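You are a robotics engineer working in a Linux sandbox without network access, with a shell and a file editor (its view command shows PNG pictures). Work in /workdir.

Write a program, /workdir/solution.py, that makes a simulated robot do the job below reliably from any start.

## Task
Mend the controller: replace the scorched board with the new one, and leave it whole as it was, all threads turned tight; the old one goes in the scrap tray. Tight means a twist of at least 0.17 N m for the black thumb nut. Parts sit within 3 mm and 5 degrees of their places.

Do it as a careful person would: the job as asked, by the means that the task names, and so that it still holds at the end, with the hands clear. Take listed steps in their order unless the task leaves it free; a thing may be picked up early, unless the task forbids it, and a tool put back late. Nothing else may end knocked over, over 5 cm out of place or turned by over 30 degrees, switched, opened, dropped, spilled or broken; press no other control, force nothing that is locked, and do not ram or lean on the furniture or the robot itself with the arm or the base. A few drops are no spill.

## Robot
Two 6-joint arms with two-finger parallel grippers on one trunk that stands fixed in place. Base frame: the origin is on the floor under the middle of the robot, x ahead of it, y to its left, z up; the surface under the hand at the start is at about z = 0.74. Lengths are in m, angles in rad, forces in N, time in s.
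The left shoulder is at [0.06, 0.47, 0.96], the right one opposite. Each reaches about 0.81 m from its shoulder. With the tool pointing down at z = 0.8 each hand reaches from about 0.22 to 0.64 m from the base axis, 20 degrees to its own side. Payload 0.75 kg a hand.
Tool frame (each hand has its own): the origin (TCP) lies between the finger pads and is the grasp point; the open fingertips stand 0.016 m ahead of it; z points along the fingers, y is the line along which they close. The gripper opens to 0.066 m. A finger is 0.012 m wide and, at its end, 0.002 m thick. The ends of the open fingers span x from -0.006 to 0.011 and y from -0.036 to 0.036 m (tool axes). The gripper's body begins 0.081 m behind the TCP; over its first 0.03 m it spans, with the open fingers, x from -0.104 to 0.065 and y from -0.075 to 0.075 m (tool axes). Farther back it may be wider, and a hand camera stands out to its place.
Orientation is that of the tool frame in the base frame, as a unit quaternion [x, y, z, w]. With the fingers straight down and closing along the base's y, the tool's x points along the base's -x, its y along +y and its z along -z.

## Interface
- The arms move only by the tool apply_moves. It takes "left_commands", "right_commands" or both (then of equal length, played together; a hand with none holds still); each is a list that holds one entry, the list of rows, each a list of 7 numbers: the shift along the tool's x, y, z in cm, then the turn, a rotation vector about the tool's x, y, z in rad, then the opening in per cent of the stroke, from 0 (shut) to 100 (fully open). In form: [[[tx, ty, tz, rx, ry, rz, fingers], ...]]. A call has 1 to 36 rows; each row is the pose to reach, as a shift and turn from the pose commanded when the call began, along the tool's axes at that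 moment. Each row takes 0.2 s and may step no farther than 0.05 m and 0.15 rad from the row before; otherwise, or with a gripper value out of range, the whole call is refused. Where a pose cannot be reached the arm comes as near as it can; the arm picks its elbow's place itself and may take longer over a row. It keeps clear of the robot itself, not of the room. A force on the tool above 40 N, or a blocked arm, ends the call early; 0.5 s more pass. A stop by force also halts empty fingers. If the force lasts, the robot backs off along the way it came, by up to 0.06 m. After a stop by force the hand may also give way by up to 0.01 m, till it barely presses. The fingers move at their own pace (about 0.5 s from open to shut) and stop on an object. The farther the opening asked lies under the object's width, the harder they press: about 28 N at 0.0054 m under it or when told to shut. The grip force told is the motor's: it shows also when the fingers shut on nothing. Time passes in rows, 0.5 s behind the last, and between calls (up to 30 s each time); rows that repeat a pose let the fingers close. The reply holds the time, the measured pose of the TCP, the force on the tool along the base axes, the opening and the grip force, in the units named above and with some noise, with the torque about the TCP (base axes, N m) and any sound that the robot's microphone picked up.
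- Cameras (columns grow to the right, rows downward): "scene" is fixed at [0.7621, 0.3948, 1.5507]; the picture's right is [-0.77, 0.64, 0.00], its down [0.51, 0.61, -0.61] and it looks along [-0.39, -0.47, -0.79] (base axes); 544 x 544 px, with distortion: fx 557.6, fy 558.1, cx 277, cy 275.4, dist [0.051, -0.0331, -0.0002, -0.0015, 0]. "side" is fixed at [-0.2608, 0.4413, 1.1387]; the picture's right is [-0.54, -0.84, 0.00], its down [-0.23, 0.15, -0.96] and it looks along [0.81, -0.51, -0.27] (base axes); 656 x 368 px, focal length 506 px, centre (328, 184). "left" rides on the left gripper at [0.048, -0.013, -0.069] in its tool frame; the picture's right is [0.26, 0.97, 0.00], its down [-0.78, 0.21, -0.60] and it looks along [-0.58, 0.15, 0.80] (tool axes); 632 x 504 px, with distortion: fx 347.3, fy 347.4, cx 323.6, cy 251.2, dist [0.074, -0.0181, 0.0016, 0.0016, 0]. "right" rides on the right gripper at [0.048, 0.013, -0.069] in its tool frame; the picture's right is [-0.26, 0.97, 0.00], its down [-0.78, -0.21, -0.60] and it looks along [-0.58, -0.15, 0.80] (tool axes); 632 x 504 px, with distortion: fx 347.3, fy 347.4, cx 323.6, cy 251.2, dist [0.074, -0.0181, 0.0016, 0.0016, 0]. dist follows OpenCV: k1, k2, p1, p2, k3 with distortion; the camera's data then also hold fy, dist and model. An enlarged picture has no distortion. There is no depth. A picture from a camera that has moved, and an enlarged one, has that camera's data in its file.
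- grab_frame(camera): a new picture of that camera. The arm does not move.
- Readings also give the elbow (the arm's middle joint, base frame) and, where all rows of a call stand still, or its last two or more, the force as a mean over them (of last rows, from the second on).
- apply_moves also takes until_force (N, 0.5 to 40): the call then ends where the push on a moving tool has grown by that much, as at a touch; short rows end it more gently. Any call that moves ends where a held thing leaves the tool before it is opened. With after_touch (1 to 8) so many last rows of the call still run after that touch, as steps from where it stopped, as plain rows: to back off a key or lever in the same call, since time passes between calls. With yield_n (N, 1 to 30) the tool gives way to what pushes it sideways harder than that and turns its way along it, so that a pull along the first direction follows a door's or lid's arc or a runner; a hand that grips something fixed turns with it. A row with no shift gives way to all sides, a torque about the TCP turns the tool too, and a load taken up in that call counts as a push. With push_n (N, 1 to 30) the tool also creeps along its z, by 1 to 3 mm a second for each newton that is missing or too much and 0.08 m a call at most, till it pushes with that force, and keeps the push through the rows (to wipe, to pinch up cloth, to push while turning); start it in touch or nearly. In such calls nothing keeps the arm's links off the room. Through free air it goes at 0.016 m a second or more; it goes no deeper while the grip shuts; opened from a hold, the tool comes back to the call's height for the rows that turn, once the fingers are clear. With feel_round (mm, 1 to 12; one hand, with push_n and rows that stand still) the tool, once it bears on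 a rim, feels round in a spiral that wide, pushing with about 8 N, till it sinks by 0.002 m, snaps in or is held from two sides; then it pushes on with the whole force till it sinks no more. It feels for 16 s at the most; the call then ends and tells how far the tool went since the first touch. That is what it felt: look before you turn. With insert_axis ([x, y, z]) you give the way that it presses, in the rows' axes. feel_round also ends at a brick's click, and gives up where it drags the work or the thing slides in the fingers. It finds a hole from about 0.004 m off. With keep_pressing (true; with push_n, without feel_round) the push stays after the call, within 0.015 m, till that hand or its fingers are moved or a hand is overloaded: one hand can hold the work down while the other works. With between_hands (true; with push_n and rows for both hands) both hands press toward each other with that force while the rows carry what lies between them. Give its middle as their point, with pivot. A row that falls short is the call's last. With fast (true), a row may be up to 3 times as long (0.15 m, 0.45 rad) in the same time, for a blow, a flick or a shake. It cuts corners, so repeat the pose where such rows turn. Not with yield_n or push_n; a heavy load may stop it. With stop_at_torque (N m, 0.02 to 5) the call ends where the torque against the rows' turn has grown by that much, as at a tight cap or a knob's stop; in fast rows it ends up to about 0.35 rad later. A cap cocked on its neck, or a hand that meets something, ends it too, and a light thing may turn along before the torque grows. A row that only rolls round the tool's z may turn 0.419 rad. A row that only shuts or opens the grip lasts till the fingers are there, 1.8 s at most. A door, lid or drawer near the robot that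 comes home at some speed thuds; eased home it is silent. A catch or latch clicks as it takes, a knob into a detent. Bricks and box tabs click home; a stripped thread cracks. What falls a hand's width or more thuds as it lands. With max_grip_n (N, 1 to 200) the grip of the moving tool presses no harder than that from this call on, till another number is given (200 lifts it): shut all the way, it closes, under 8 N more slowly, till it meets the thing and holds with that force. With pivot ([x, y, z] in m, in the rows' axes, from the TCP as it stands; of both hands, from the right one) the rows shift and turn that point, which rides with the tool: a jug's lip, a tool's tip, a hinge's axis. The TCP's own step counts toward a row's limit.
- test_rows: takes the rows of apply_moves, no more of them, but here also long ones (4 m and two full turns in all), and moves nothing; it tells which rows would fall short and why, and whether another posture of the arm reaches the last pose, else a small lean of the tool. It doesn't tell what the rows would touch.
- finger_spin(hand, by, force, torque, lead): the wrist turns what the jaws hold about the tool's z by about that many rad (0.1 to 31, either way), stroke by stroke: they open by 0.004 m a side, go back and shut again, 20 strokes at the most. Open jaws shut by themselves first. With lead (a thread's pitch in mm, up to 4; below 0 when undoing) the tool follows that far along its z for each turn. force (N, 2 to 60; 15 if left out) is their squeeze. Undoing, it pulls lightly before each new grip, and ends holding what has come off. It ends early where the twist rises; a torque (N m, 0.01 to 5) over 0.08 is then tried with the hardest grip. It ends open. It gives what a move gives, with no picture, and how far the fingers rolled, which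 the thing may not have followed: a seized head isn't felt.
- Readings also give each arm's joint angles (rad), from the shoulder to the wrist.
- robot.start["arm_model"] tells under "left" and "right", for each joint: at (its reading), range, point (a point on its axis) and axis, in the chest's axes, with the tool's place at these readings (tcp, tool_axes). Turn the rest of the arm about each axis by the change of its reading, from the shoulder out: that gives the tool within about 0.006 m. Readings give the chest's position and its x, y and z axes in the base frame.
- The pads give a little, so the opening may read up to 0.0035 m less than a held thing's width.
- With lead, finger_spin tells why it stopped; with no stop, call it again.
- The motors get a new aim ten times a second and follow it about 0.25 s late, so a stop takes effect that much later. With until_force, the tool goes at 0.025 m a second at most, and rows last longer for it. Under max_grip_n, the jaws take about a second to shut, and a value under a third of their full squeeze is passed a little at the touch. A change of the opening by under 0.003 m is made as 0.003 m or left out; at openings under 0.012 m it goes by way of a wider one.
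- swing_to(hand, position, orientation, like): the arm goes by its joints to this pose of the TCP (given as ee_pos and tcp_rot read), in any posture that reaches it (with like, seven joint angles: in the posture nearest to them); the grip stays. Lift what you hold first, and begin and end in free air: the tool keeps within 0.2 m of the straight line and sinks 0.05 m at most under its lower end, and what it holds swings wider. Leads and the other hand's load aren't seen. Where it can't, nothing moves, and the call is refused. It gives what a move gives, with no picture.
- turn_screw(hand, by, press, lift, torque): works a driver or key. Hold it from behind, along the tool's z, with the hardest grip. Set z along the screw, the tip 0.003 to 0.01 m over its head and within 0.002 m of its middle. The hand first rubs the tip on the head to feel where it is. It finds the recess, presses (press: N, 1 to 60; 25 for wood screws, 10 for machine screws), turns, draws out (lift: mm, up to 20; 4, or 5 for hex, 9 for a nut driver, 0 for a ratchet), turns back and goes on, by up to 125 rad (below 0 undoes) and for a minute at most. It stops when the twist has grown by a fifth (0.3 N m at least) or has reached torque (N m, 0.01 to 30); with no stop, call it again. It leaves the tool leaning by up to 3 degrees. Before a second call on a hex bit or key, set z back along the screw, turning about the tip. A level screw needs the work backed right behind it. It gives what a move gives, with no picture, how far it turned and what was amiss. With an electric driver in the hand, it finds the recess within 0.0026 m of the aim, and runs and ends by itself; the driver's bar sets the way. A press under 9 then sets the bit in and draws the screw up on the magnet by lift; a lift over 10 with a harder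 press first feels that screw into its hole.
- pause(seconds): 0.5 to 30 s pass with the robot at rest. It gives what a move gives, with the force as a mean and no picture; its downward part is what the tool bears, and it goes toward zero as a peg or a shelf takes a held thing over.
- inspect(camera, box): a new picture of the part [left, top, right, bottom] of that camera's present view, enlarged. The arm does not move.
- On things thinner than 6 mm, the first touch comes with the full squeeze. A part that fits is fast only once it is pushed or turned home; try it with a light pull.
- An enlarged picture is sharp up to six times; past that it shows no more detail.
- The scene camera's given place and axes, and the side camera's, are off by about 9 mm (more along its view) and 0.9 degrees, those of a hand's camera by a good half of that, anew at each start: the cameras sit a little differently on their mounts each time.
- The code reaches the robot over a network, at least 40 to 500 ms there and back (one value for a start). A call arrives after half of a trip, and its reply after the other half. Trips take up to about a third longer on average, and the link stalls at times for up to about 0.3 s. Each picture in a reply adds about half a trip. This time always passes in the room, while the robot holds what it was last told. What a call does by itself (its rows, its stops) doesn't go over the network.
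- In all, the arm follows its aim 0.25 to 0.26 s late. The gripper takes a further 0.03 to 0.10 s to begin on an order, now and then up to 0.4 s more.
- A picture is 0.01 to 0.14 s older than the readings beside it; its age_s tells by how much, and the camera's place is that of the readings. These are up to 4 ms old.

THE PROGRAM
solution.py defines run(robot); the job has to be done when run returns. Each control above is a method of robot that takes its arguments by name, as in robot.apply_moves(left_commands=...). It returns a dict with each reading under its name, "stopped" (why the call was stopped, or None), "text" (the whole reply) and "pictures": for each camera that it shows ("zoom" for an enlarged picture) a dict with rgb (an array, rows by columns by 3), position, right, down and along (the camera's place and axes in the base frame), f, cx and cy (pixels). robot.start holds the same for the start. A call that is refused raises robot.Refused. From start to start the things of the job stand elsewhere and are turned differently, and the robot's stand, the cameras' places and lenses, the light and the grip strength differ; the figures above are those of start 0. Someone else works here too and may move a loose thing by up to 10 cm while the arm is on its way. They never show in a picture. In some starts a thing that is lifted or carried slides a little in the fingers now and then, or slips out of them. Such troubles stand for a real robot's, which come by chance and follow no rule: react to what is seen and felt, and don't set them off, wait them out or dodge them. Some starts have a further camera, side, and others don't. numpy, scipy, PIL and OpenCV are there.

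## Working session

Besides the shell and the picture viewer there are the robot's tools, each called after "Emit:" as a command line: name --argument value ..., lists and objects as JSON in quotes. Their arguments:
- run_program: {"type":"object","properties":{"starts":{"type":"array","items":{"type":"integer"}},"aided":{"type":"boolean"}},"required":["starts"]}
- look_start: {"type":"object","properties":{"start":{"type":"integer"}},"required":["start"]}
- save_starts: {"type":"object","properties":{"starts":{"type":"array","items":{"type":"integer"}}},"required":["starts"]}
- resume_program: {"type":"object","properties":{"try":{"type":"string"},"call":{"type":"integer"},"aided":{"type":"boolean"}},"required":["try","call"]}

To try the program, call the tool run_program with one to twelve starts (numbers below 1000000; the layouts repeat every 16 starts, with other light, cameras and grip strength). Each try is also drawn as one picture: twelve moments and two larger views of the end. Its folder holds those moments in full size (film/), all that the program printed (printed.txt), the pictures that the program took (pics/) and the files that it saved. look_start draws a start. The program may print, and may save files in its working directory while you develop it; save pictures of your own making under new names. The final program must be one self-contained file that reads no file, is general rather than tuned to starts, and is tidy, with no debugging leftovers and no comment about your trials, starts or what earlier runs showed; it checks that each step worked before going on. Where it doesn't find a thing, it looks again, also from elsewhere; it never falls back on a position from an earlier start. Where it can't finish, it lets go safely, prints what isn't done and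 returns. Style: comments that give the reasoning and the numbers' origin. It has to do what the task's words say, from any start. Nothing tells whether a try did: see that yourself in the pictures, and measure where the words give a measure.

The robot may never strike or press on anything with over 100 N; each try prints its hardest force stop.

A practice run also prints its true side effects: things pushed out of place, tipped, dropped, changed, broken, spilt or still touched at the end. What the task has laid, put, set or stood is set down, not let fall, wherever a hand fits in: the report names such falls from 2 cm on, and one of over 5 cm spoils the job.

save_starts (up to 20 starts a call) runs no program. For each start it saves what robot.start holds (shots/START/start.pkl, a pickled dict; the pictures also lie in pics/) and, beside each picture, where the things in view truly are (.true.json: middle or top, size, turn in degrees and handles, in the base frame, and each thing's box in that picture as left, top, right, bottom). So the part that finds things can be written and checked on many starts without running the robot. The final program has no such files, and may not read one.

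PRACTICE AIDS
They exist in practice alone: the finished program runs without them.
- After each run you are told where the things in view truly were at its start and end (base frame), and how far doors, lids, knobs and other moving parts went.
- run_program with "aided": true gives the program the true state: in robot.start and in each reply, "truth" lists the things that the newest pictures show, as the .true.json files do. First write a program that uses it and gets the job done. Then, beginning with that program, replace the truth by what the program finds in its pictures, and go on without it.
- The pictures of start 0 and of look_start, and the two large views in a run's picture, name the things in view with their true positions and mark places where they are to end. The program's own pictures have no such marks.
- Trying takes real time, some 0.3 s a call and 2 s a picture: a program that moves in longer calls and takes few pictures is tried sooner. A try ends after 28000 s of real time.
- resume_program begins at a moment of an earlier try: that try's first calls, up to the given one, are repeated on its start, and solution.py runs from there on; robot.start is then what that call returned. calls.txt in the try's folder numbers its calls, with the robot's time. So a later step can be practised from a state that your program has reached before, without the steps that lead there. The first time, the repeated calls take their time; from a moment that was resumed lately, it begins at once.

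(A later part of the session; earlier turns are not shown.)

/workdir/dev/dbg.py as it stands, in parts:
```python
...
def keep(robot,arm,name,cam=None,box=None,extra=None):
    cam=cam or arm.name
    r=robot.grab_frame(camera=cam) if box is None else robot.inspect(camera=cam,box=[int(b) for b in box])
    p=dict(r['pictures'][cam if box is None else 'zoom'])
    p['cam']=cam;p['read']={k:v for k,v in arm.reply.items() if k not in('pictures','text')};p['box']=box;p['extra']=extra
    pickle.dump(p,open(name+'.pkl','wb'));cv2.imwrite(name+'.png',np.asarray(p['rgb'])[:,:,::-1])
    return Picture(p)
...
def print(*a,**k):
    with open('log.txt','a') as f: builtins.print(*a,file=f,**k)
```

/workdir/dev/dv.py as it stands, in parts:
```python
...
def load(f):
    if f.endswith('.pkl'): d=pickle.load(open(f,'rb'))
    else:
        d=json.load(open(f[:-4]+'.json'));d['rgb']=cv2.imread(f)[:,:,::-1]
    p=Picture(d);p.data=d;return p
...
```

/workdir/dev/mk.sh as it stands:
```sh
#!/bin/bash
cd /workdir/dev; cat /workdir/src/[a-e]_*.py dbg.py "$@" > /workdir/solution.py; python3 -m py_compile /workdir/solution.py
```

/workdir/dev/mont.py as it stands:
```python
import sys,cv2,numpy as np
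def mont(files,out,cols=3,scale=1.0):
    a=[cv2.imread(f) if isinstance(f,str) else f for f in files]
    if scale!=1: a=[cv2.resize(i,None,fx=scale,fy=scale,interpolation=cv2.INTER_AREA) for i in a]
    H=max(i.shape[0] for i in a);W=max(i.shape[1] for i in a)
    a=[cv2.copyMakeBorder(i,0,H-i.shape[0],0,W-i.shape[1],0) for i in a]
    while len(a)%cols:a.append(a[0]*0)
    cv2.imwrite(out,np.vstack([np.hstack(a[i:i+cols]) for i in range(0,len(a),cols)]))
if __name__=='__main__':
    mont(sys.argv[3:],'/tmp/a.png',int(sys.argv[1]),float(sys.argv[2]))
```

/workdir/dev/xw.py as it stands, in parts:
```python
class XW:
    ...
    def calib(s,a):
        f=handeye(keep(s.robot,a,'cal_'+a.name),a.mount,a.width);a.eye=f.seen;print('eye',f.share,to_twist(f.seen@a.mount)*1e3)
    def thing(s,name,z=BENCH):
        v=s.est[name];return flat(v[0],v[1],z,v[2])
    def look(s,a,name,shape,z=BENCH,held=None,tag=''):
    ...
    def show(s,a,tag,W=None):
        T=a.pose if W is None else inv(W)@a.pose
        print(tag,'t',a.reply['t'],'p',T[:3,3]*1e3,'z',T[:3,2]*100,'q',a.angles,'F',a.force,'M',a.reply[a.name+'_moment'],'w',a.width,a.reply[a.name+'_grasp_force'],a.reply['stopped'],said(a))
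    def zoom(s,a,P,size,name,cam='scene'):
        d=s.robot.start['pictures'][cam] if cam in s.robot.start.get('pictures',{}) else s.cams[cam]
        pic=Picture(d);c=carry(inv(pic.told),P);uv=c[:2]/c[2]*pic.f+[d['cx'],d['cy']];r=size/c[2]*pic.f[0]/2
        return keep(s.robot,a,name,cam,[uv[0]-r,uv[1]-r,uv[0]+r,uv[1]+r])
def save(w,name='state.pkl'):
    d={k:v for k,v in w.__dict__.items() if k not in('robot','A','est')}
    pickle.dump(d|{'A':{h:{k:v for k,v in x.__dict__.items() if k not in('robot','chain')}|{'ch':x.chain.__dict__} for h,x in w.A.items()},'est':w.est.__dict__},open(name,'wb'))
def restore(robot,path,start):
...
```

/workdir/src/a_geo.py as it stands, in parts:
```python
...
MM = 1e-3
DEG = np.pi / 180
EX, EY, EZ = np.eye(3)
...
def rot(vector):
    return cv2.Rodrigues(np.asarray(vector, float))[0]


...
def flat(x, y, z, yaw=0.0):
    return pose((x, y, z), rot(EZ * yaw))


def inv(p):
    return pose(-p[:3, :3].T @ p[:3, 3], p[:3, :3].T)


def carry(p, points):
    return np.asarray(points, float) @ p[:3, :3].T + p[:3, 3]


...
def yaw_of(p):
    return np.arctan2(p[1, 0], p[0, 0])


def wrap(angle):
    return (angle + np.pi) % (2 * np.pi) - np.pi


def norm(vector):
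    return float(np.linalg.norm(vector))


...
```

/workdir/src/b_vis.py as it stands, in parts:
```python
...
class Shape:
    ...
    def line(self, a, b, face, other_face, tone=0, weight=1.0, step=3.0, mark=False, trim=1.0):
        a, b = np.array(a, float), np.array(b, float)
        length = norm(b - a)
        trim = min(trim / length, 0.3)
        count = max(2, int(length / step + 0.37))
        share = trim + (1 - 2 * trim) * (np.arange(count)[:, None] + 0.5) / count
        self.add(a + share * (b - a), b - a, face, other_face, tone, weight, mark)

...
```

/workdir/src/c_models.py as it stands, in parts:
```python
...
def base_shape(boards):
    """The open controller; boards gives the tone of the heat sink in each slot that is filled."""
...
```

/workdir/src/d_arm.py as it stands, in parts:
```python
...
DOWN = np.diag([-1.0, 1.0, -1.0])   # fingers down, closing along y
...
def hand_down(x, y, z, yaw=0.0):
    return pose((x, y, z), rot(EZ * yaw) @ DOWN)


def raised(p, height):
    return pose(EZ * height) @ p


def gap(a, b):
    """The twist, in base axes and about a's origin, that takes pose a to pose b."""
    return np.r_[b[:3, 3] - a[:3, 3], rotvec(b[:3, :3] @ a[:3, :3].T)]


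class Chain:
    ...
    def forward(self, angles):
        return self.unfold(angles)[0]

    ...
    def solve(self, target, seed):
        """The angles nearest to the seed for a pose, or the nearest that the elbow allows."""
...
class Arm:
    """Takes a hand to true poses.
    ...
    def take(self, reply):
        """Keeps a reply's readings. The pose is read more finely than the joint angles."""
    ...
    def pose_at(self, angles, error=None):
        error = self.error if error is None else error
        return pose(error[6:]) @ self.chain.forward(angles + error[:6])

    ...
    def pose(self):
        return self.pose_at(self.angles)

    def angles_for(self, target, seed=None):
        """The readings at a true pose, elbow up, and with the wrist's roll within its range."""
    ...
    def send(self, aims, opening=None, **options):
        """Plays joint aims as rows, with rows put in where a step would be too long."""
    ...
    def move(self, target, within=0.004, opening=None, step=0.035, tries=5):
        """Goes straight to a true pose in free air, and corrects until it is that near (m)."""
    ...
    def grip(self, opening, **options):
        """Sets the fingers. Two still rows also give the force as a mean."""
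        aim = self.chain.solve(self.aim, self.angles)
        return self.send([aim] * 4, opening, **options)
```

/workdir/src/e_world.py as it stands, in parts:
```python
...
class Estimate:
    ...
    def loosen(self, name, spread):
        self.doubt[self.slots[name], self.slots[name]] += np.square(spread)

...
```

```bash
cd /workdir; python3 - <<'E'
import json,glob,numpy as np,cv2
L=np.array([0.06,0.47]);R=np.array([0.06,-0.47])
ims=[]
for s in range(16):
    T={}
    for f in glob.glob('shots/%d/**/*.true.json'%s,recursive=True):
        d=json.load(open(f));d=d['things'] if isinstance(d,dict) else d
        for t in d: T.setdefault(t['name'],t)
    if s==0: print(T['controller base'],T['controller leaflet'])
    g=lambda n:(np.array(T[n]['middle'][:2]),T[n].get('turn',T[n].get('turned',T[n].get('turn_deg'))))
    o='%2d '%s
    for n in('controller base','card rest','scrap tray'):
        p,y=g(n);o+='| %s %.3f %6.3f %5s L%.2f R%.2f '%(n[:4],p[0],p[1],y,np.linalg.norm(p-L),np.linalg.norm(p-R))
    p,y=g('controller leaflet');print(o,'| leaf',p,y)
E
```

```text
{'name': 'controller base', 'centre': [0.443, -0.081, 0.78], 'size': [0.152, 0.066, 0.081], 'yaw': -23.0, 'tilt': 0, 'foot_top_z': [0.74, 0.821], 'box': [340, 244, 393, 283]} {'name': 'controller leaflet', 'centre': [0.716, -0.065, 0.873], 'size': [0.42, 0.193, 0.265], 'yaw': -78.0, 'tilt': 0, 'foot_top_z': [0.74, 1.005], 'box': [183, 100, 380, 262]}Traceback (most recent call last):
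  File "<stdin>", line 13, in <module>
  File "<stdin>", line 10, in <lambda>
KeyError: 'middle'
```

```bash
cd /workdir; cat > dev/lay.py <<'E'
import json,glob,numpy as np,cv2
L=np.array([0.06,0.47]);R=np.array([0.06,-0.47])
def layout(s):
    T={}
    for f in glob.glob('/workdir/shots/%d/**/*.true.json'%s,recursive=True):
        d=json.load(open(f));d=d['things'] if isinstance(d,dict) else d
        for t in d: T.setdefault(t['name'],t)
    return T
if __name__=='__main__':
  ims=[]
  for s in range(16):
    T=layout(s)
    o='%2d '%s
    im=np.full((400,480,3),255,np.uint8);px=lambda p:(int(240-p[1]*500),int(450-p[0]*500))
    for c,col in((L,(255,0,0)),(R,(0,0,255))):
        cv2.circle(im,px(c),int(0.59*500),col,1)
    cv2.line(im,px((0.2,1)),px((0.2,-1)),(0,0,0))
    for n,t in T.items():
        if 'size' not in t or 'yaw' not in t or 'centre' not in t: continue
        a=np.radians(t['yaw']);M=np.array([[np.cos(a),-np.sin(a)],[np.sin(a),np.cos(a)]])
        P=np.array([[1,1],[1,-1],[-1,-1],[-1,1]])*np.array(t['size'][:2])/2@M.T+t['centre'][:2]
        cv2.polylines(im,[np.array([px(p) for p in P])],True,(0,150,0) if 'base' in n else (0,0,0))
        if 'base' in n: cv2.circle(im,px(M@[0.04,-0.04]+t['centre'][:2]),3,(0,0,255),-1)
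    cv2.putText(im,str(s),(10,390),0,0.8,0,2);ims.append(im)
    for n in('controller base','card rest','scrap tray'):
        if n not in T: o+='| --';continue
        p,y=np.array(T[n]['centre'][:2]),T[n]['yaw'];o+='| %s %.3f %6.3f %5d L%.2f R%.2f '%(n[:4],p[0],p[1],y,np.linalg.norm(p-L),np.linalg.norm(p-R))
    t=T['controller leaflet'];print(o,'| leaf',t['centre'][:2],t['yaw'])
  cv2.imwrite('/tmp/a.png',np.vstack([np.hstack(ims[i:i+4]) for i in range(0,16,4)]))
E
python3 dev/lay.py
```

```text
 0 | cont 0.443 -0.081   -23 L0.67 R0.55 | card 0.491 -0.222   -54 L0.82 R0.50 | scra 0.445  0.230   -90 L0.45 R0.80  | leaf [0.716, -0.065] -78.0
 1 | cont 0.309 -0.042   -54 L0.57 R0.50 | card 0.462 -0.149   -77 L0.74 R0.51 | scra 0.445  0.230   -90 L0.45 R0.80  | leaf [0.685, -0.123] -72.0
 2 | cont 0.412 -0.073   -60 L0.65 R0.53 | card 0.254 -0.197   -95 L0.69 R0.33 | scra 0.395  0.230   -90 L0.41 R0.78  | leaf [0.653, -0.087] -88.0
 3 | cont 0.405 -0.108  -152 L0.67 R0.50 | card 0.394 -0.280  -110 L0.82 R0.38 | scra 0.445  0.180   -90 L0.48 R0.76  | leaf [0.67, -0.116] -74.0
 4 | cont 0.444  0.057   -93 L0.56 R0.65 | card 0.468 -0.109  -110 L0.71 R0.54 | scra 0.495  0.280   -90 L0.47 R0.87  | leaf [0.631, -0.095] -88.0
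 5 | cont 0.311 -0.047   -66 L0.57 R0.49 | card 0.425 -0.194   -97 L0.76 R0.46 | scra 0.395  0.230   -90 L0.41 R0.78  | leaf [0.635, 0.075] -105.0Traceback (most recent call last):
  File "/workdir/dev/lay.py", line 28, in <module>
    t=T['controller leaflet'];print(o,'| leaf',t['centre'][:2],t['yaw'])
      ~^^^^^^^^^^^^^^^^^^^^^^
KeyError: 'controller leaflet'
```

View /tmp/a.png

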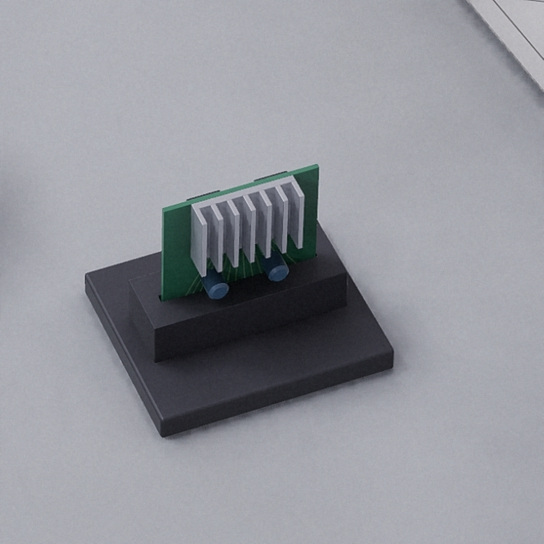

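```bash
cd /workdir; sed -i "s/t=T\['controller leaflet'\];print(o,'| leaf',t\['centre'\]\[:2\],t\['yaw'\])/t=T.get('controller leaflet');print(o,'| leaf',t and (t['centre'][:2],t['yaw']))/" dev/lay.py; python3 dev/lay.py
```

```text
 0 | cont 0.443 -0.081   -23 L0.67 R0.55 | card 0.491 -0.222   -54 L0.82 R0.50 | scra 0.445  0.230   -90 L0.45 R0.80  | leaf ([0.716, -0.065], -78.0)
 1 | cont 0.309 -0.042   -54 L0.57 R0.50 | card 0.462 -0.149   -77 L0.74 R0.51 | scra 0.445  0.230   -90 L0.45 R0.80  | leaf ([0.685, -0.123], -72.0)
 2 | cont 0.412 -0.073   -60 L0.65 R0.53 | card 0.254 -0.197   -95 L0.69 R0.33 | scra 0.395  0.230   -90 L0.41 R0.78  | leaf ([0.653, -0.087], -88.0)
 3 | cont 0.405 -0.108  -152 L0.67 R0.50 | card 0.394 -0.280  -110 L0.82 R0.38 | scra 0.445  0.180   -90 L0.48 R0.76  | leaf ([0.67, -0.116], -74.0)
 4 | cont 0.444  0.057   -93 L0.56 R0.65 | card 0.468 -0.109  -110 L0.71 R0.54 | scra 0.495  0.280   -90 L0.47 R0.87  | leaf ([0.631, -0.095], -88.0)
 5 | cont 0.311 -0.047   -66 L0.57 R0.49 | card 0.425 -0.194   -97 L0.76 R0.46 | scra 0.395  0.230   -90 L0.41 R0.78  | leaf ([0.635, 0.075], -105.0)
 6 | cont 0.316 -0.054   -70 L0.58 R0.49 | card 0.504 -0.273   -94 L0.87 R0.49 | scra 0.472  0.049    87 L0.59 R0.66  | leaf None
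 7 | cont 0.423  0.056   -95 L0.55 R0.64 | card 0.553 -0.109   -73 L0.76 R0.61 | scra 0.545  0.330   -90 L0.50 R0.94  | leaf None
 8 | cont 0.304 -0.069  -102 L0.59 R0.47 | card 0.429 -0.147  -113 L0.72 R0.49 | scra 0.492  0.115   155 L0.56 R0.73  | leaf ([0.743, -0.027], -85.0)
 9 | cont 0.476 -0.145   -61 L0.74 R0.53 | card 0.345 -0.273   -65 L0.80 R0.35 | scra 0.445  0.130   -90 L0.51 R0.71  | leaf ([0.71, -0.12], -97.0)
10 | cont 0.476  0.092   -54 L0.56 R0.70 | card 0.403 -0.121   -52 L0.68 R0.49 | scra 0.495  0.280   -90 L0.47 R0.87  | leaf None
11 | cont 0.460 -0.128  -104 L0.72 R0.53 | card 0.554 -0.297   -78 L0.91 R0.52 | scra 0.495  0.130   -90 L0.55 R0.74  | leaf ([0.715, -0.034], -89.0)
12 | cont 0.450 -0.169   -74 L0.75 R0.49 | card 0.315 -0.332  -106 L0.84 R0.29 | scra 0.445  0.130   -90 L0.51 R0.71  | leaf ([0.645, -0.186], -99.0)
13 | cont 0.325 -0.208   -88 L0.73 R0.37 | card 0.424 -0.296  -120 L0.85 R0.40 | -- | leaf None
14 | cont 0.370 -0.142  -141 L0.69 R0.45 | card 0.455 -0.292  -109 L0.86 R0.43 | scra 0.481  0.041    78 L0.60 R0.66  | leaf ([0.712, -0.073], -86.0)
15 | cont 0.488 -0.179   -92 L0.78 R0.52 | card 0.326 -0.194   -69 L0.72 R0.38 | scra 0.348  0.037  -163 L0.52 R0.58  | leaf ([0.646, 0.049], -87.0)
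```

View /tmp/a.png

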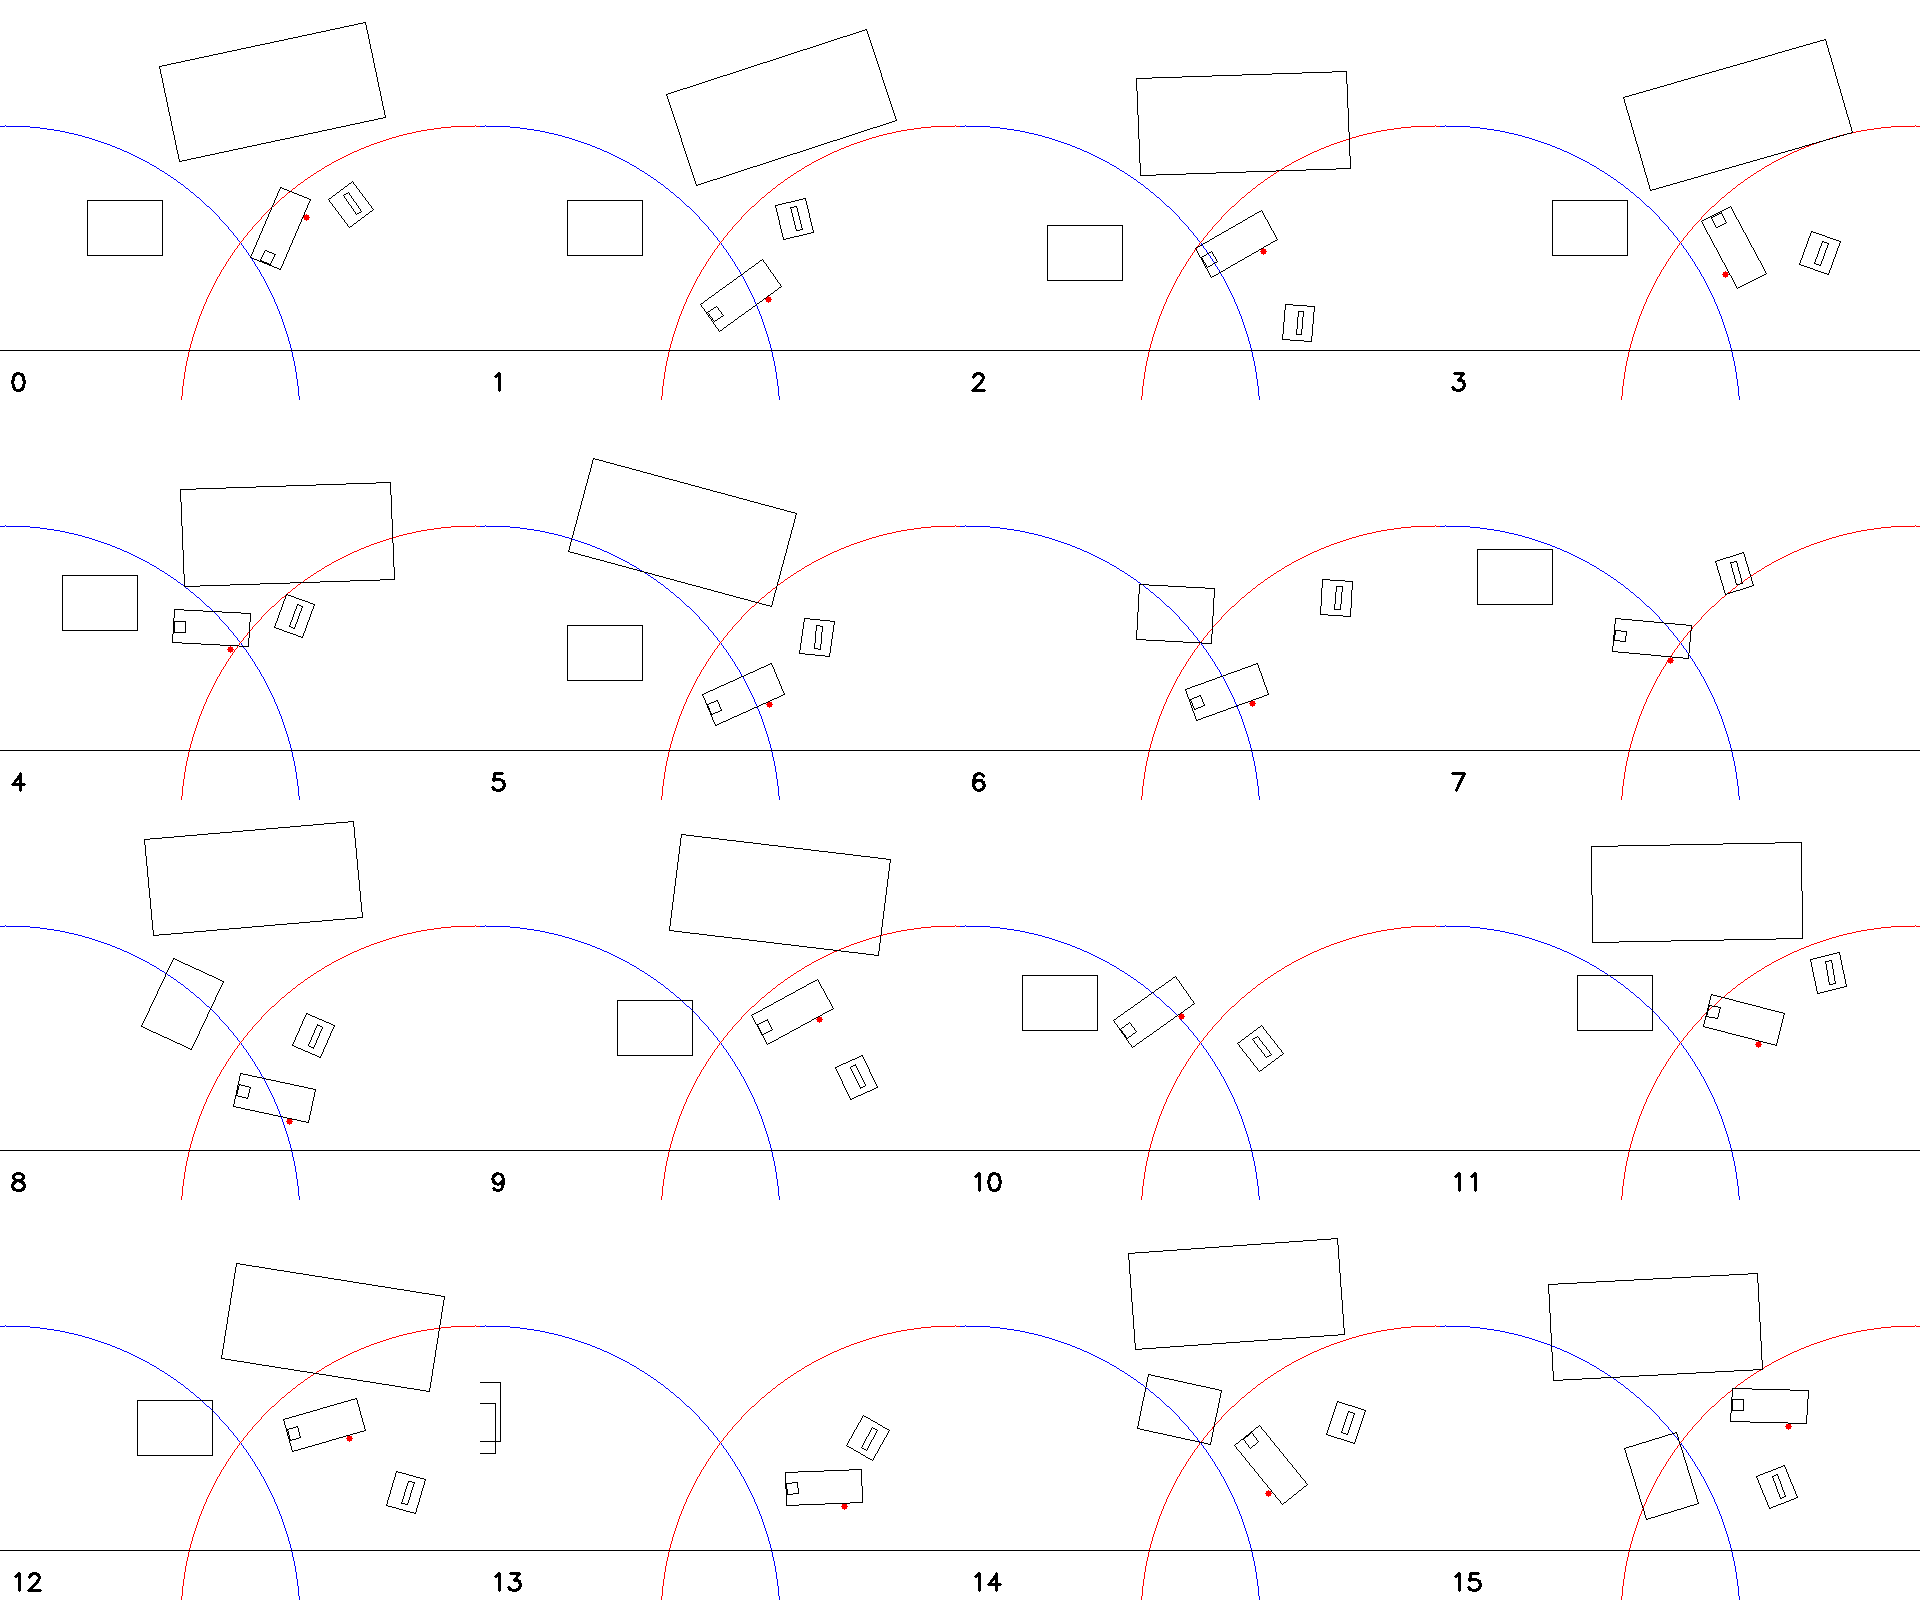

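```bash
cd /workdir; python3 - <<'E'
import pickle,numpy as np
st=pickle.load(open('shots/5/start.pkl','rb'))
for h in('left','right'):
    m=st['arm_model'][h]
    for k,v in m.items(): print(h,k,np.round(v,3).tolist())
E
grep -n "" runs/010_start5/calls.txt | sed -n '228,248p'; ls runs/010_start5/film
cat > dev/e8.py <<'E'
def run(robot):
    w=restore(robot,'/workdir/runs/009_start5/state.pkl',5);a=w.A['right'];b=w.A['left']
    b.move(hand_down(0.36,0.17,0.90,0),0.01,opening=0.0)
    for i,r in enumerate(np.arange(-2,3)*np.pi/4):
        b.move(hand_down(0.36,0.17,0.90,r),0.02)
        for c in('scene','side'):
            pic=w.zoom(b,carry(b.pose,(0,0,-0.08)),0.34,'%s%d'%(c,i),c)
E
dev/mk.sh xw.py e8.py
```

```text
left at [0.91, 0.328, 0.0, 1.401, 0.002, 1.427, 0.907]
left range [[-3.054, 3.054], [-1.815, 1.222], [0.0, 0.0], [0.035, 3.107], [-3.054, 3.054], [-1.833, 2.199], [-3.054, 3.054]]
left point [[0.06, 0.47, -0.048], [0.06, 0.47, 0.0], [0.06, 0.47, 0.0], [0.154, 0.349, 0.265], [0.275, 0.193, 0.234], [0.336, 0.115, 0.218], [0.334, 0.116, 0.113]]
left axis [[0.0, 0.0, -1.0], [0.79, 0.614, 0.0], [0.0, 0.0, 0.0], [0.79, 0.614, 0.0], [-0.606, 0.78, 0.157], [0.79, 0.614, -0.002], [0.01, -0.01, 1.0]]
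228:228 423.7 s grab_frame
229:229 424.1 s inspect
230:230 428.7 s apply_moves
231:231 428.9 s grab_frame
232:232 431.5 s apply_moves
233:233 433.2 s apply_moves
234:234 433.4 s grab_frame
235:235 435.7 s apply_moves
236:236 437.4 s apply_moves
237:237 439.1 s apply_moves
238:238 441.0 s apply_moves
239:239 442.7 s apply_moves
240:240 442.9 s grab_frame
241:241 445.0 s apply_moves
242:242 445.2 s grab_frame
243:243 446.6 s apply_moves
244:244 447.9 s apply_moves
245:245 449.2 s apply_moves
246:246 449.4 s inspect
247:247 450.9 s apply_moves
248:248 452.2 s apply_moves
00_348s.png
01_368s.png
02_368s.png
03_390s.png
04_390s.png
05_415s.png
06_415s.png
07_437s.png
08_437s.png
09_461s.png
10_461s.png
11_476s.pngTraceback (most recent call last):
  File "<stdin>", line 5, in <module>
    return _wrapfunc(a, 'round', decimals=decimals, out=out)
    return _wrapit(obj, method, *args, **kwds)
    result = getattr(arr, method)(*args, **kwds)
numpy._core._exceptions._UFuncOutputCastingError: Cannot cast ufunc 'multiply' output from dtype('float64') to dtype('bool') with casting rule 'same_kind'
```

Emit:
resume_program --try "009_start5" --call 229

```text
start 5: the program ran to its end; ended at 448 s after 16 calls; force stops 0; side effects: none; picture: runs/011_start5/film.png
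truly, at the start (base frame, m): controller base middle [0.311, -0.047, 0.78], turned -66.0 degrees; fan hood middle [0.311, -0.047, 0.791], turned -66.0 degrees; board middle [0.425, -0.197, 0.773], turned -97.0 degrees; black thumb nut middle [0.285, 0.011, 0.821], turned -66.0 degrees; black thumb nut middle [0.336, -0.105, 0.821], turned -66.0 degrees; scrap top [0.395, 0.23, 0.744], turned -90.0 degrees; scrap tray middle [0.395, 0.23, 0.754], turned -90.0 degrees; card rest middle [0.425, -0.194, 0.751], turned -97.0 degrees; controller leaflet middle [0.635, 0.075, 0.873], turned -105.0 degrees
truly, at the end (base frame, m): controller base middle [0.311, -0.056, 0.78], turned -63.0 degrees; fan hood middle [0.348, -0.334, 0.777], turned -90.0 degrees; board middle [0.297, -0.028, 0.781], turned -63.0 degrees; board middle [0.312, -0.057, 0.781], turned -63.0 degrees; board middle [0.425, -0.197, 0.773], turned -97.0 degrees; black thumb nut middle [0.25, -0.224, 0.747], turned 19.0 degrees; black thumb nut middle [0.25, -0.284, 0.747], turned 18.0 degrees; scorched board middle [0.326, -0.085, 0.781], turned -63.0 degrees; scrap top [0.395, 0.23, 0.744], turned -90.0 degrees; scrap tray middle [0.395, 0.23, 0.754], turned -90.0 degrees; card rest middle [0.425, -0.194, 0.751], turned -97.0 degrees; controller leaflet middle [0.635, 0.075, 0.873], turned -105.0 degrees; label middle [0.393, 0.6, 0.815], turned -90.0 degrees
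truly, parts that move: mailer right inner wall turns from 90 (shut) to 0 (open) degrees: 0 at the start, 0 to 0 on the way, 0 at the end
```

```bash
cd /workdir/runs/011_start5; python3 ../../dev/mont.py 3 1.0 scene[0-4].png side[0-4].png
```

```text
(no output)
```

View /tmp/a.png

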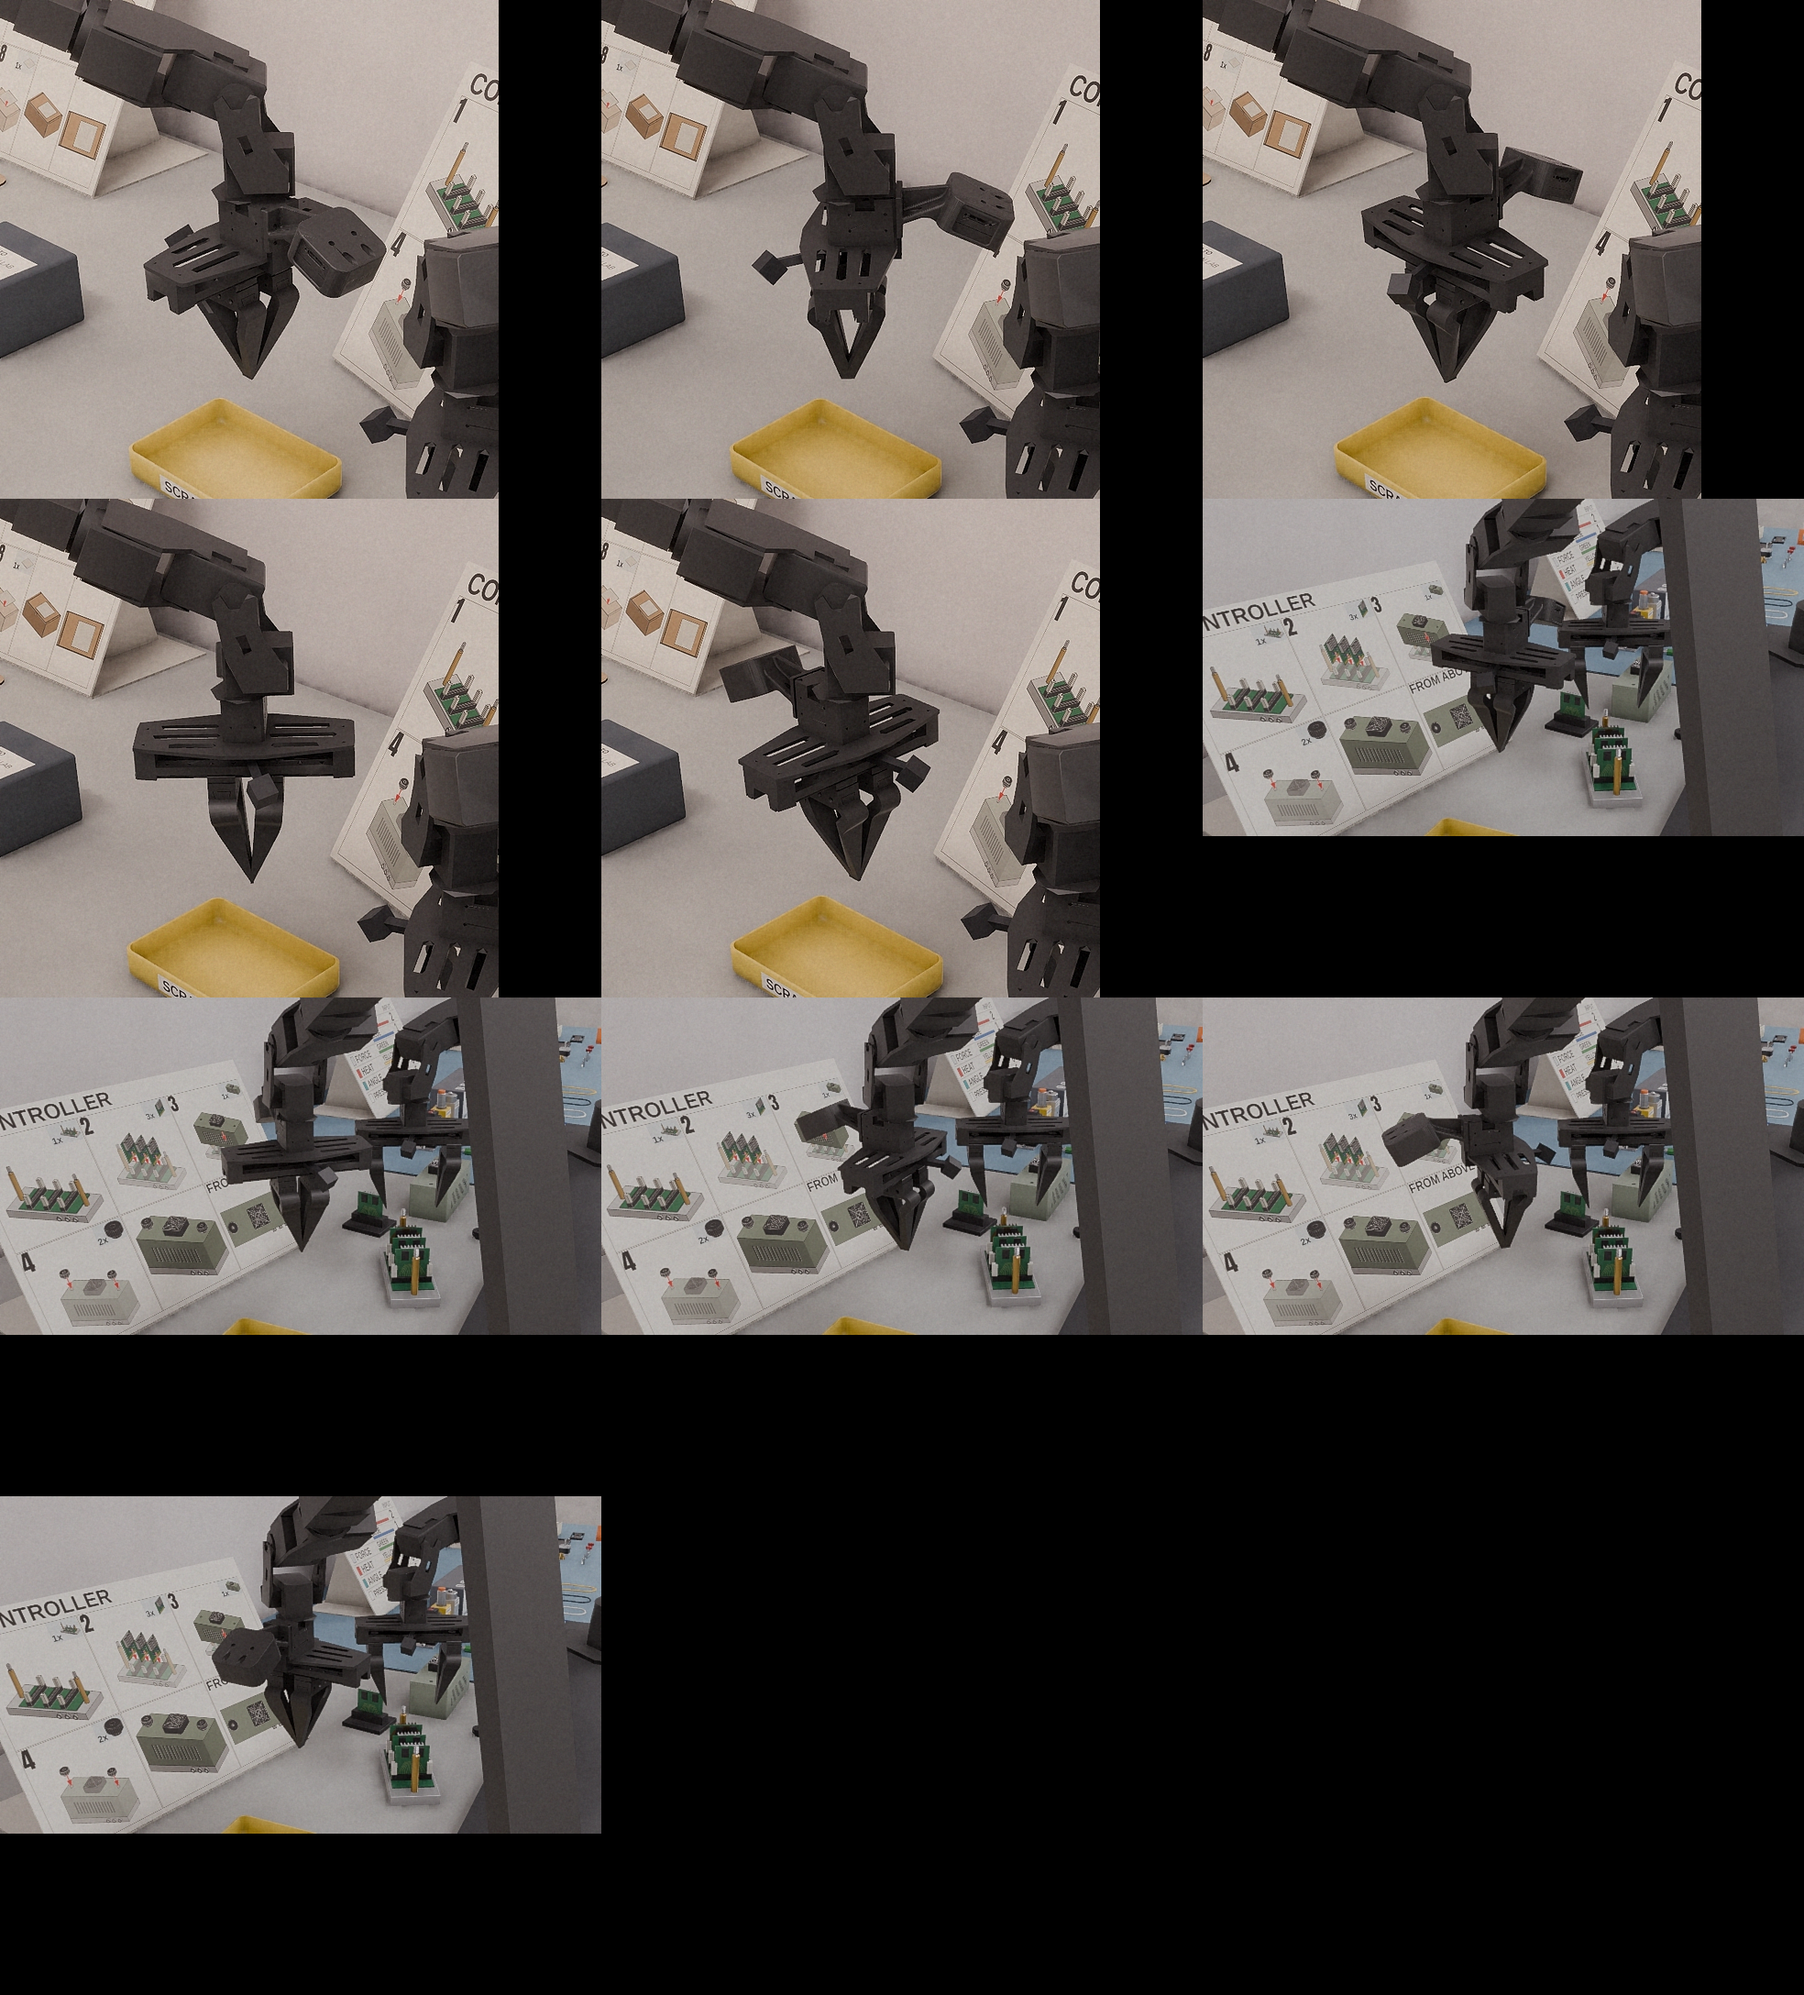

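```bash
cd /workdir; cat > dev/col.py <<'E'
def block_points(low, high, step):
    axes = [np.linspace(a, b, int((b - a) / step) + 2) for a, b in zip(low, high)]
    grid = np.stack(np.meshgrid(*axes), -1).reshape(-1, 3)
    return grid[np.any((grid == low) | (grid == high), axis=1)]
def hand_blocks(side, width):
    w=width/MM/2
    return np.array([[(-8,-w-11,-4),(13,w+11,16)],[(-17,-w-21,-29),(18,w+21,-4)],[(-24,-w-27,-81),(24,w+27,-29)],
      [(-34,-75,-110),(34,75,-81)],[(34,-13*side-14,-92),(68,-13*side+14,-60)],[(-116,-33,-160),(-45,33,-92)],[(-45,-28,-150),(28,28,-110)],[(-28,-28,-215),(28,28,-150)]])*MM
def depth(blocks,points):
    d=np.maximum(blocks[:,None,0]-points,points-blocks[:,None,1])
    return (np.linalg.norm(np.maximum(d,0),axis=2)+np.minimum(d.max(2),0)).min(1)
def hand_points(side,width): return np.vstack([block_points(*b,0.02) for b in hand_blocks(side,width)])
def slanted(place,heading,lean,roll):
    return pose(place,rot(EZ*heading)@rot(-EY*lean)@DOWN@rot(EZ*roll))
E
cat > dev/m10.py <<'E'
from dv import *
exec(open('col.py').read())
st=pickle.load(open('../shots/5/start.pkl','rb'))
class Rb: start=st
L=Arm(Rb,'left');W=flat(0.311,-0.056,0.74,-63*DEG)
P=hand_down(*carry(W,(0.033,0,0.064)),27*DEG)
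out=[]
pts=hand_points(1,0)
for hd in range(-90,91,15):
  for lean in(45,55,65,72):
    for roll in(0,90,180,-90):
        tip=carry(W,(0.002,0,0.066))
        T=slanted(tip,-63*DEG+hd*DEG,lean*DEG,roll*DEG)@pose((-0.004,0,-0.016))
        p=carry(T,pts)
        c=min(depth(hand_blocks(-1,0.024)[2:],carry(inv(raised(P,dz)),p)).min() for dz in(0,0.02,0.04))
        post=depth(hand_blocks(1,0),carry(inv(T)@W,np.array([[-63,0,81],[-63,0,70]])*MM)).min()
        q=L.angles_for(T)
        if c>0.008 and post>0.005 and p[:,2].min()>0.75: print(hd,lean,roll,'hand %.0f post %.0f low %.0f'%(c*1e3,post*1e3,(p[:,2].min()-0.74)*1e3),q.round(2),'%.4f'%norm(gap(L.pose_at(q),T)))
E
cd dev; python3 m10.py
```

```text
(no output)
```

```bash
cd /workdir/dev; sed -i 's/if c>0.008 and post>0.005 and p\[:,2\].min()>0.75:/if c>-0.008 and p[:,2].min()>0.745 and hd>=0:/' m10.py; python3 m10.py
```

```text
0 55 0 hand -4 post 5 low 57 [ 1.14  0.63  1.85  0.1  -0.29 -0.08] 0.0000
0 55 90 hand -8 post -2 low 57 [ 1.15  0.63  1.85  0.13 -0.3  -1.67] 0.0000
0 55 -90 hand -8 post -2 low 57 [ 1.13  0.63  1.85  0.07 -0.3   1.52] 0.0000
0 65 0 hand 1 post -6 low 40 [ 1.14  0.68  1.91  0.06 -0.58 -0.04] 0.0000
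0 65 90 hand 1 post -13 low 39 [ 1.15  0.68  1.92  0.08 -0.6  -1.62] 0.0000
0 65 -90 hand 1 post -13 low 39 [ 1.13  0.68  1.92  0.04 -0.6   1.55] 0.0000
0 72 0 hand 5 post -14 low 29 [ 1.14  0.73  1.94  0.05 -0.78 -0.03] 0.0000
0 72 90 hand 5 post -20 low 25 [ 1.15  0.74  1.94  0.07 -0.8  -1.6 ] 0.0000
0 72 -90 hand 5 post -20 low 25 [ 1.13  0.74  1.94  0.04 -0.8   1.55] 0.0000
15 55 0 hand -8 post 4 low 57 [ 1.24  0.65  1.8  -2.15  0.4   2.43] 0.0000
15 65 0 hand -0 post -7 low 40 [ 1.26  0.7   1.86 -2.46  0.63  2.75] 0.0000
15 65 90 hand -0 post -3 low 39 [ 1.27  0.71  1.86 -2.45  0.64  1.18] 0.0000
15 65 -90 hand -0 post -11 low 39 [ 1.25  0.7   1.88 -2.48  0.64 -1.94] 0.0000
15 72 0 hand 1 post -10 low 29 [ 1.27  0.75  1.89 -2.56  0.81  2.86] 0.0000
15 72 90 hand 1 post -3 low 25 [ 1.28  0.76  1.88 -2.54  0.82  1.28] 0.0000
15 72 -90 hand 1 post -11 low 25 [ 1.27  0.76  1.89 -2.57  0.82 -1.84] 0.0000
30 65 0 hand -0 post 6 low 40 [ 1.36  0.75  1.73 -1.94  0.76  2.46] 0.0000
30 65 90 hand -0 post 12 low 39 [ 1.37  0.76  1.72 -1.93  0.77  0.89] 0.0000
30 65 -90 hand -0 post 5 low 39 [ 1.36  0.75  1.75 -1.96  0.76 -2.22] 0.0000
30 72 0 hand 1 post 5 low 29 [ 1.38  0.8   1.75 -2.07  0.9   2.6 ] 0.0000
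30 72 90 hand 1 post 13 low 25 [ 1.39  0.82  1.73 -2.06  0.9   1.03] 0.0000
30 72 -90 hand 1 post 4 low 25 [ 1.37  0.81  1.76 -2.09  0.9  -2.09] 0.0000
45 55 0 hand -6 post 19 low 57 [ 1.39  0.79  1.5  -1.33  0.84  2.03] 0.0000
45 65 0 hand -0 post 19 low 40 [ 1.43  0.84  1.53 -1.56  0.95  2.26] 0.0000
45 65 90 hand -0 post 26 low 39 [ 1.43  0.86  1.51 -1.55  0.95  0.69] 0.0000
45 65 -90 hand -0 post 18 low 39 [ 1.43  0.84  1.55 -1.58  0.95 -2.43] 0.0000
45 72 0 hand 1 post 19 low 29 [ 1.45  0.89  1.53 -1.69  1.05  2.38] 0.0000
45 72 90 hand 1 post 26 low 25 [ 1.45  0.91  1.51 -1.68  1.05  0.81] 0.0000
45 72 -90 hand 1 post 18 low 25 [ 1.45  0.89  1.55 -1.7   1.05 -2.31] 0.0000
60 55 0 hand -8 post 31 low 57 [ 1.42  0.91  1.24 -1.12  1.1   1.98] 0.0000
60 55 -90 hand -8 post 30 low 57 [ 1.42  0.9   1.27 -1.13  1.1  -2.71] 0.0000
60 65 0 hand -3 post 31 low 40 [ 1.46  0.97  1.25 -1.3   1.19  2.12] 0.0000
60 65 90 hand -1 post 37 low 39 [ 1.46  0.99  1.22 -1.29  1.2   0.55] 0.0000
60 65 -90 hand -0 post 30 low 39 [ 1.46  0.96  1.27 -1.31  1.18 -2.57] 0.0000
60 72 0 hand 1 post 31 low 29 [ 1.48  1.02  1.23 -1.41  1.26  2.21] 0.0000
60 72 90 hand 1 post 38 low 25 [ 1.48  1.04  1.21 -1.41  1.27  0.63] 0.0000
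60 72 -90 hand 1 post 30 low 25 [ 1.48  1.02  1.26 -1.42  1.26 -2.48] 0.0000
75 65 0 hand -2 post 42 low 40 [ 1.46  1.16  0.84 -1.13  1.48  2.  ] 0.0000
75 65 90 hand -4 post 49 low 39 [ 1.46  1.19  0.79 -1.13  1.49  0.41] 0.0000
75 65 -90 hand -6 post 42 low 39 [ 1.47  1.15  0.88 -1.13  1.47 -2.69] 0.0000
75 72 0 hand 1 post 42 low 29 [ 1.48  1.22  0.8  -1.24  1.54  2.03] 0.0000
75 72 90 hand 0 post 49 low 25 [ 1.48  1.25  0.74 -1.24  1.55  0.44] 0.0000
75 72 -90 hand 1 post 42 low 25 [ 1.48  1.21  0.83 -1.24  1.53 -2.66] 0.0000
90 65 0 hand -6 post 46 low 40 [ 1.44  1.85  0.22 -1.24  2.03  1.38] 0.8680
90 72 0 hand 0 post 47 low 29 [ 1.46  1.95  0.22 -1.39  2.03  1.29] 1.0059
90 72 90 hand 0 post 53 low 25 [ 1.46  1.58  0.22 -1.23  1.95  0.09] 0.2668
90 72 -90 hand 0 post 47 low 25 [ 1.46  1.93  0.22 -1.37  2.02  2.91] 0.9344
```

```bash
cd /workdir; cat > dev/e9.py <<'E'
def run(robot):
    w=restore(robot,'/workdir/runs/009_start5/state.pkl',5);a=w.A['right'];b=w.A['left']
    full=base_shape({0:1,1:1,2:0})
    if not hasattr(b,'eye'): w.calib(b)
    def at(z,dx=0):
        W=w.thing('ctl');return hand_down(*carry(W,(0.033+dx,0.0,z)),wrap(yaw_of(W)+np.pi/2))
    def hold(z,lean=40,back=0):
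        W=w.thing('ctl');return slanted(carry(W,(-0.029,0,z)),yaw_of(W)+25*DEG,lean*DEG,0)@pose((-0.004,0,-0.016-back))
    a.move(hand_down(0.35,-0.25,0.95,0),0.02,opening=0.024)
    w.est.loosen('ctl',[0.002,0.002,0.02])
    b.move(hold(0.16,0,0.02),0.01,opening=0.05);w.look(b,'ctl',full)
    b.move(hold(0.13,20,0.02),0.01);w.look(b,'ctl',full)
    b.move(hold(0.10,40,0.0),0.003,opening=0);w.look(b,'ctl',full);w.show(b,'pre',w.thing('ctl'))
    b.move(hold(0.070),0.001);w.look(b,'ctl',full);W=w.thing('ctl');w.show(b,'pre',W)
    ax=(b.aim[:3,:3].T@-EZ).tolist()
    for i in range(2):
        b.take(robot.apply_moves(left_commands=[[[0,0,0,0,0,0,0]]*20],push_n=22,insert_axis=ax,keep_pressing=True));w.show(b,'press',W)
    w.zoom(a,carry(W,(0,0,0.06)),0.22,'zp')
    a.move(at(0.13),0.004);w.look(a,'ctl',full)
    a.move(at(0.095),0.001);w.look(a,'ctl',full)
    a.move(at(0.064),0.0007);w.look(a,'ctl',full);W=w.thing('ctl');w.show(a,'at',W)
    a.grip(0,max_grip_n=200);w.show(a,'grip',W);keep(robot,a,'g0',extra=dict(eye=a.eye,pose=a.pose,W=W))
    save(w,'s0.pkl')
    q0=a.chain.solve(a.aim,a.angles);T0=a.chain.forward(q0)
    for k in range(1,16):
        q=a.chain.solve(raised(T0,0.003*k),q0);a.send([q]*3);w.show(a,'pull %d'%k,W);print('   ',a.reply['left_mean force'] if 'left_mean force' in a.reply else a.reply['left_contact_force'],a.reply['left_ee_pos'])
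        if k%5==0: w.zoom(a,carry(W,(0,0,0.06)),0.22,'z%d'%k)
    keep(robot,a,'g1',extra=dict(eye=a.eye,pose=a.pose,W=W));w.zoom(a,carry(W,(0,0,0.06)),0.18,'zs','side')
    save(w)
E
dev/mk.sh xw.py col.py e9.py
```

```text
(no output)
```

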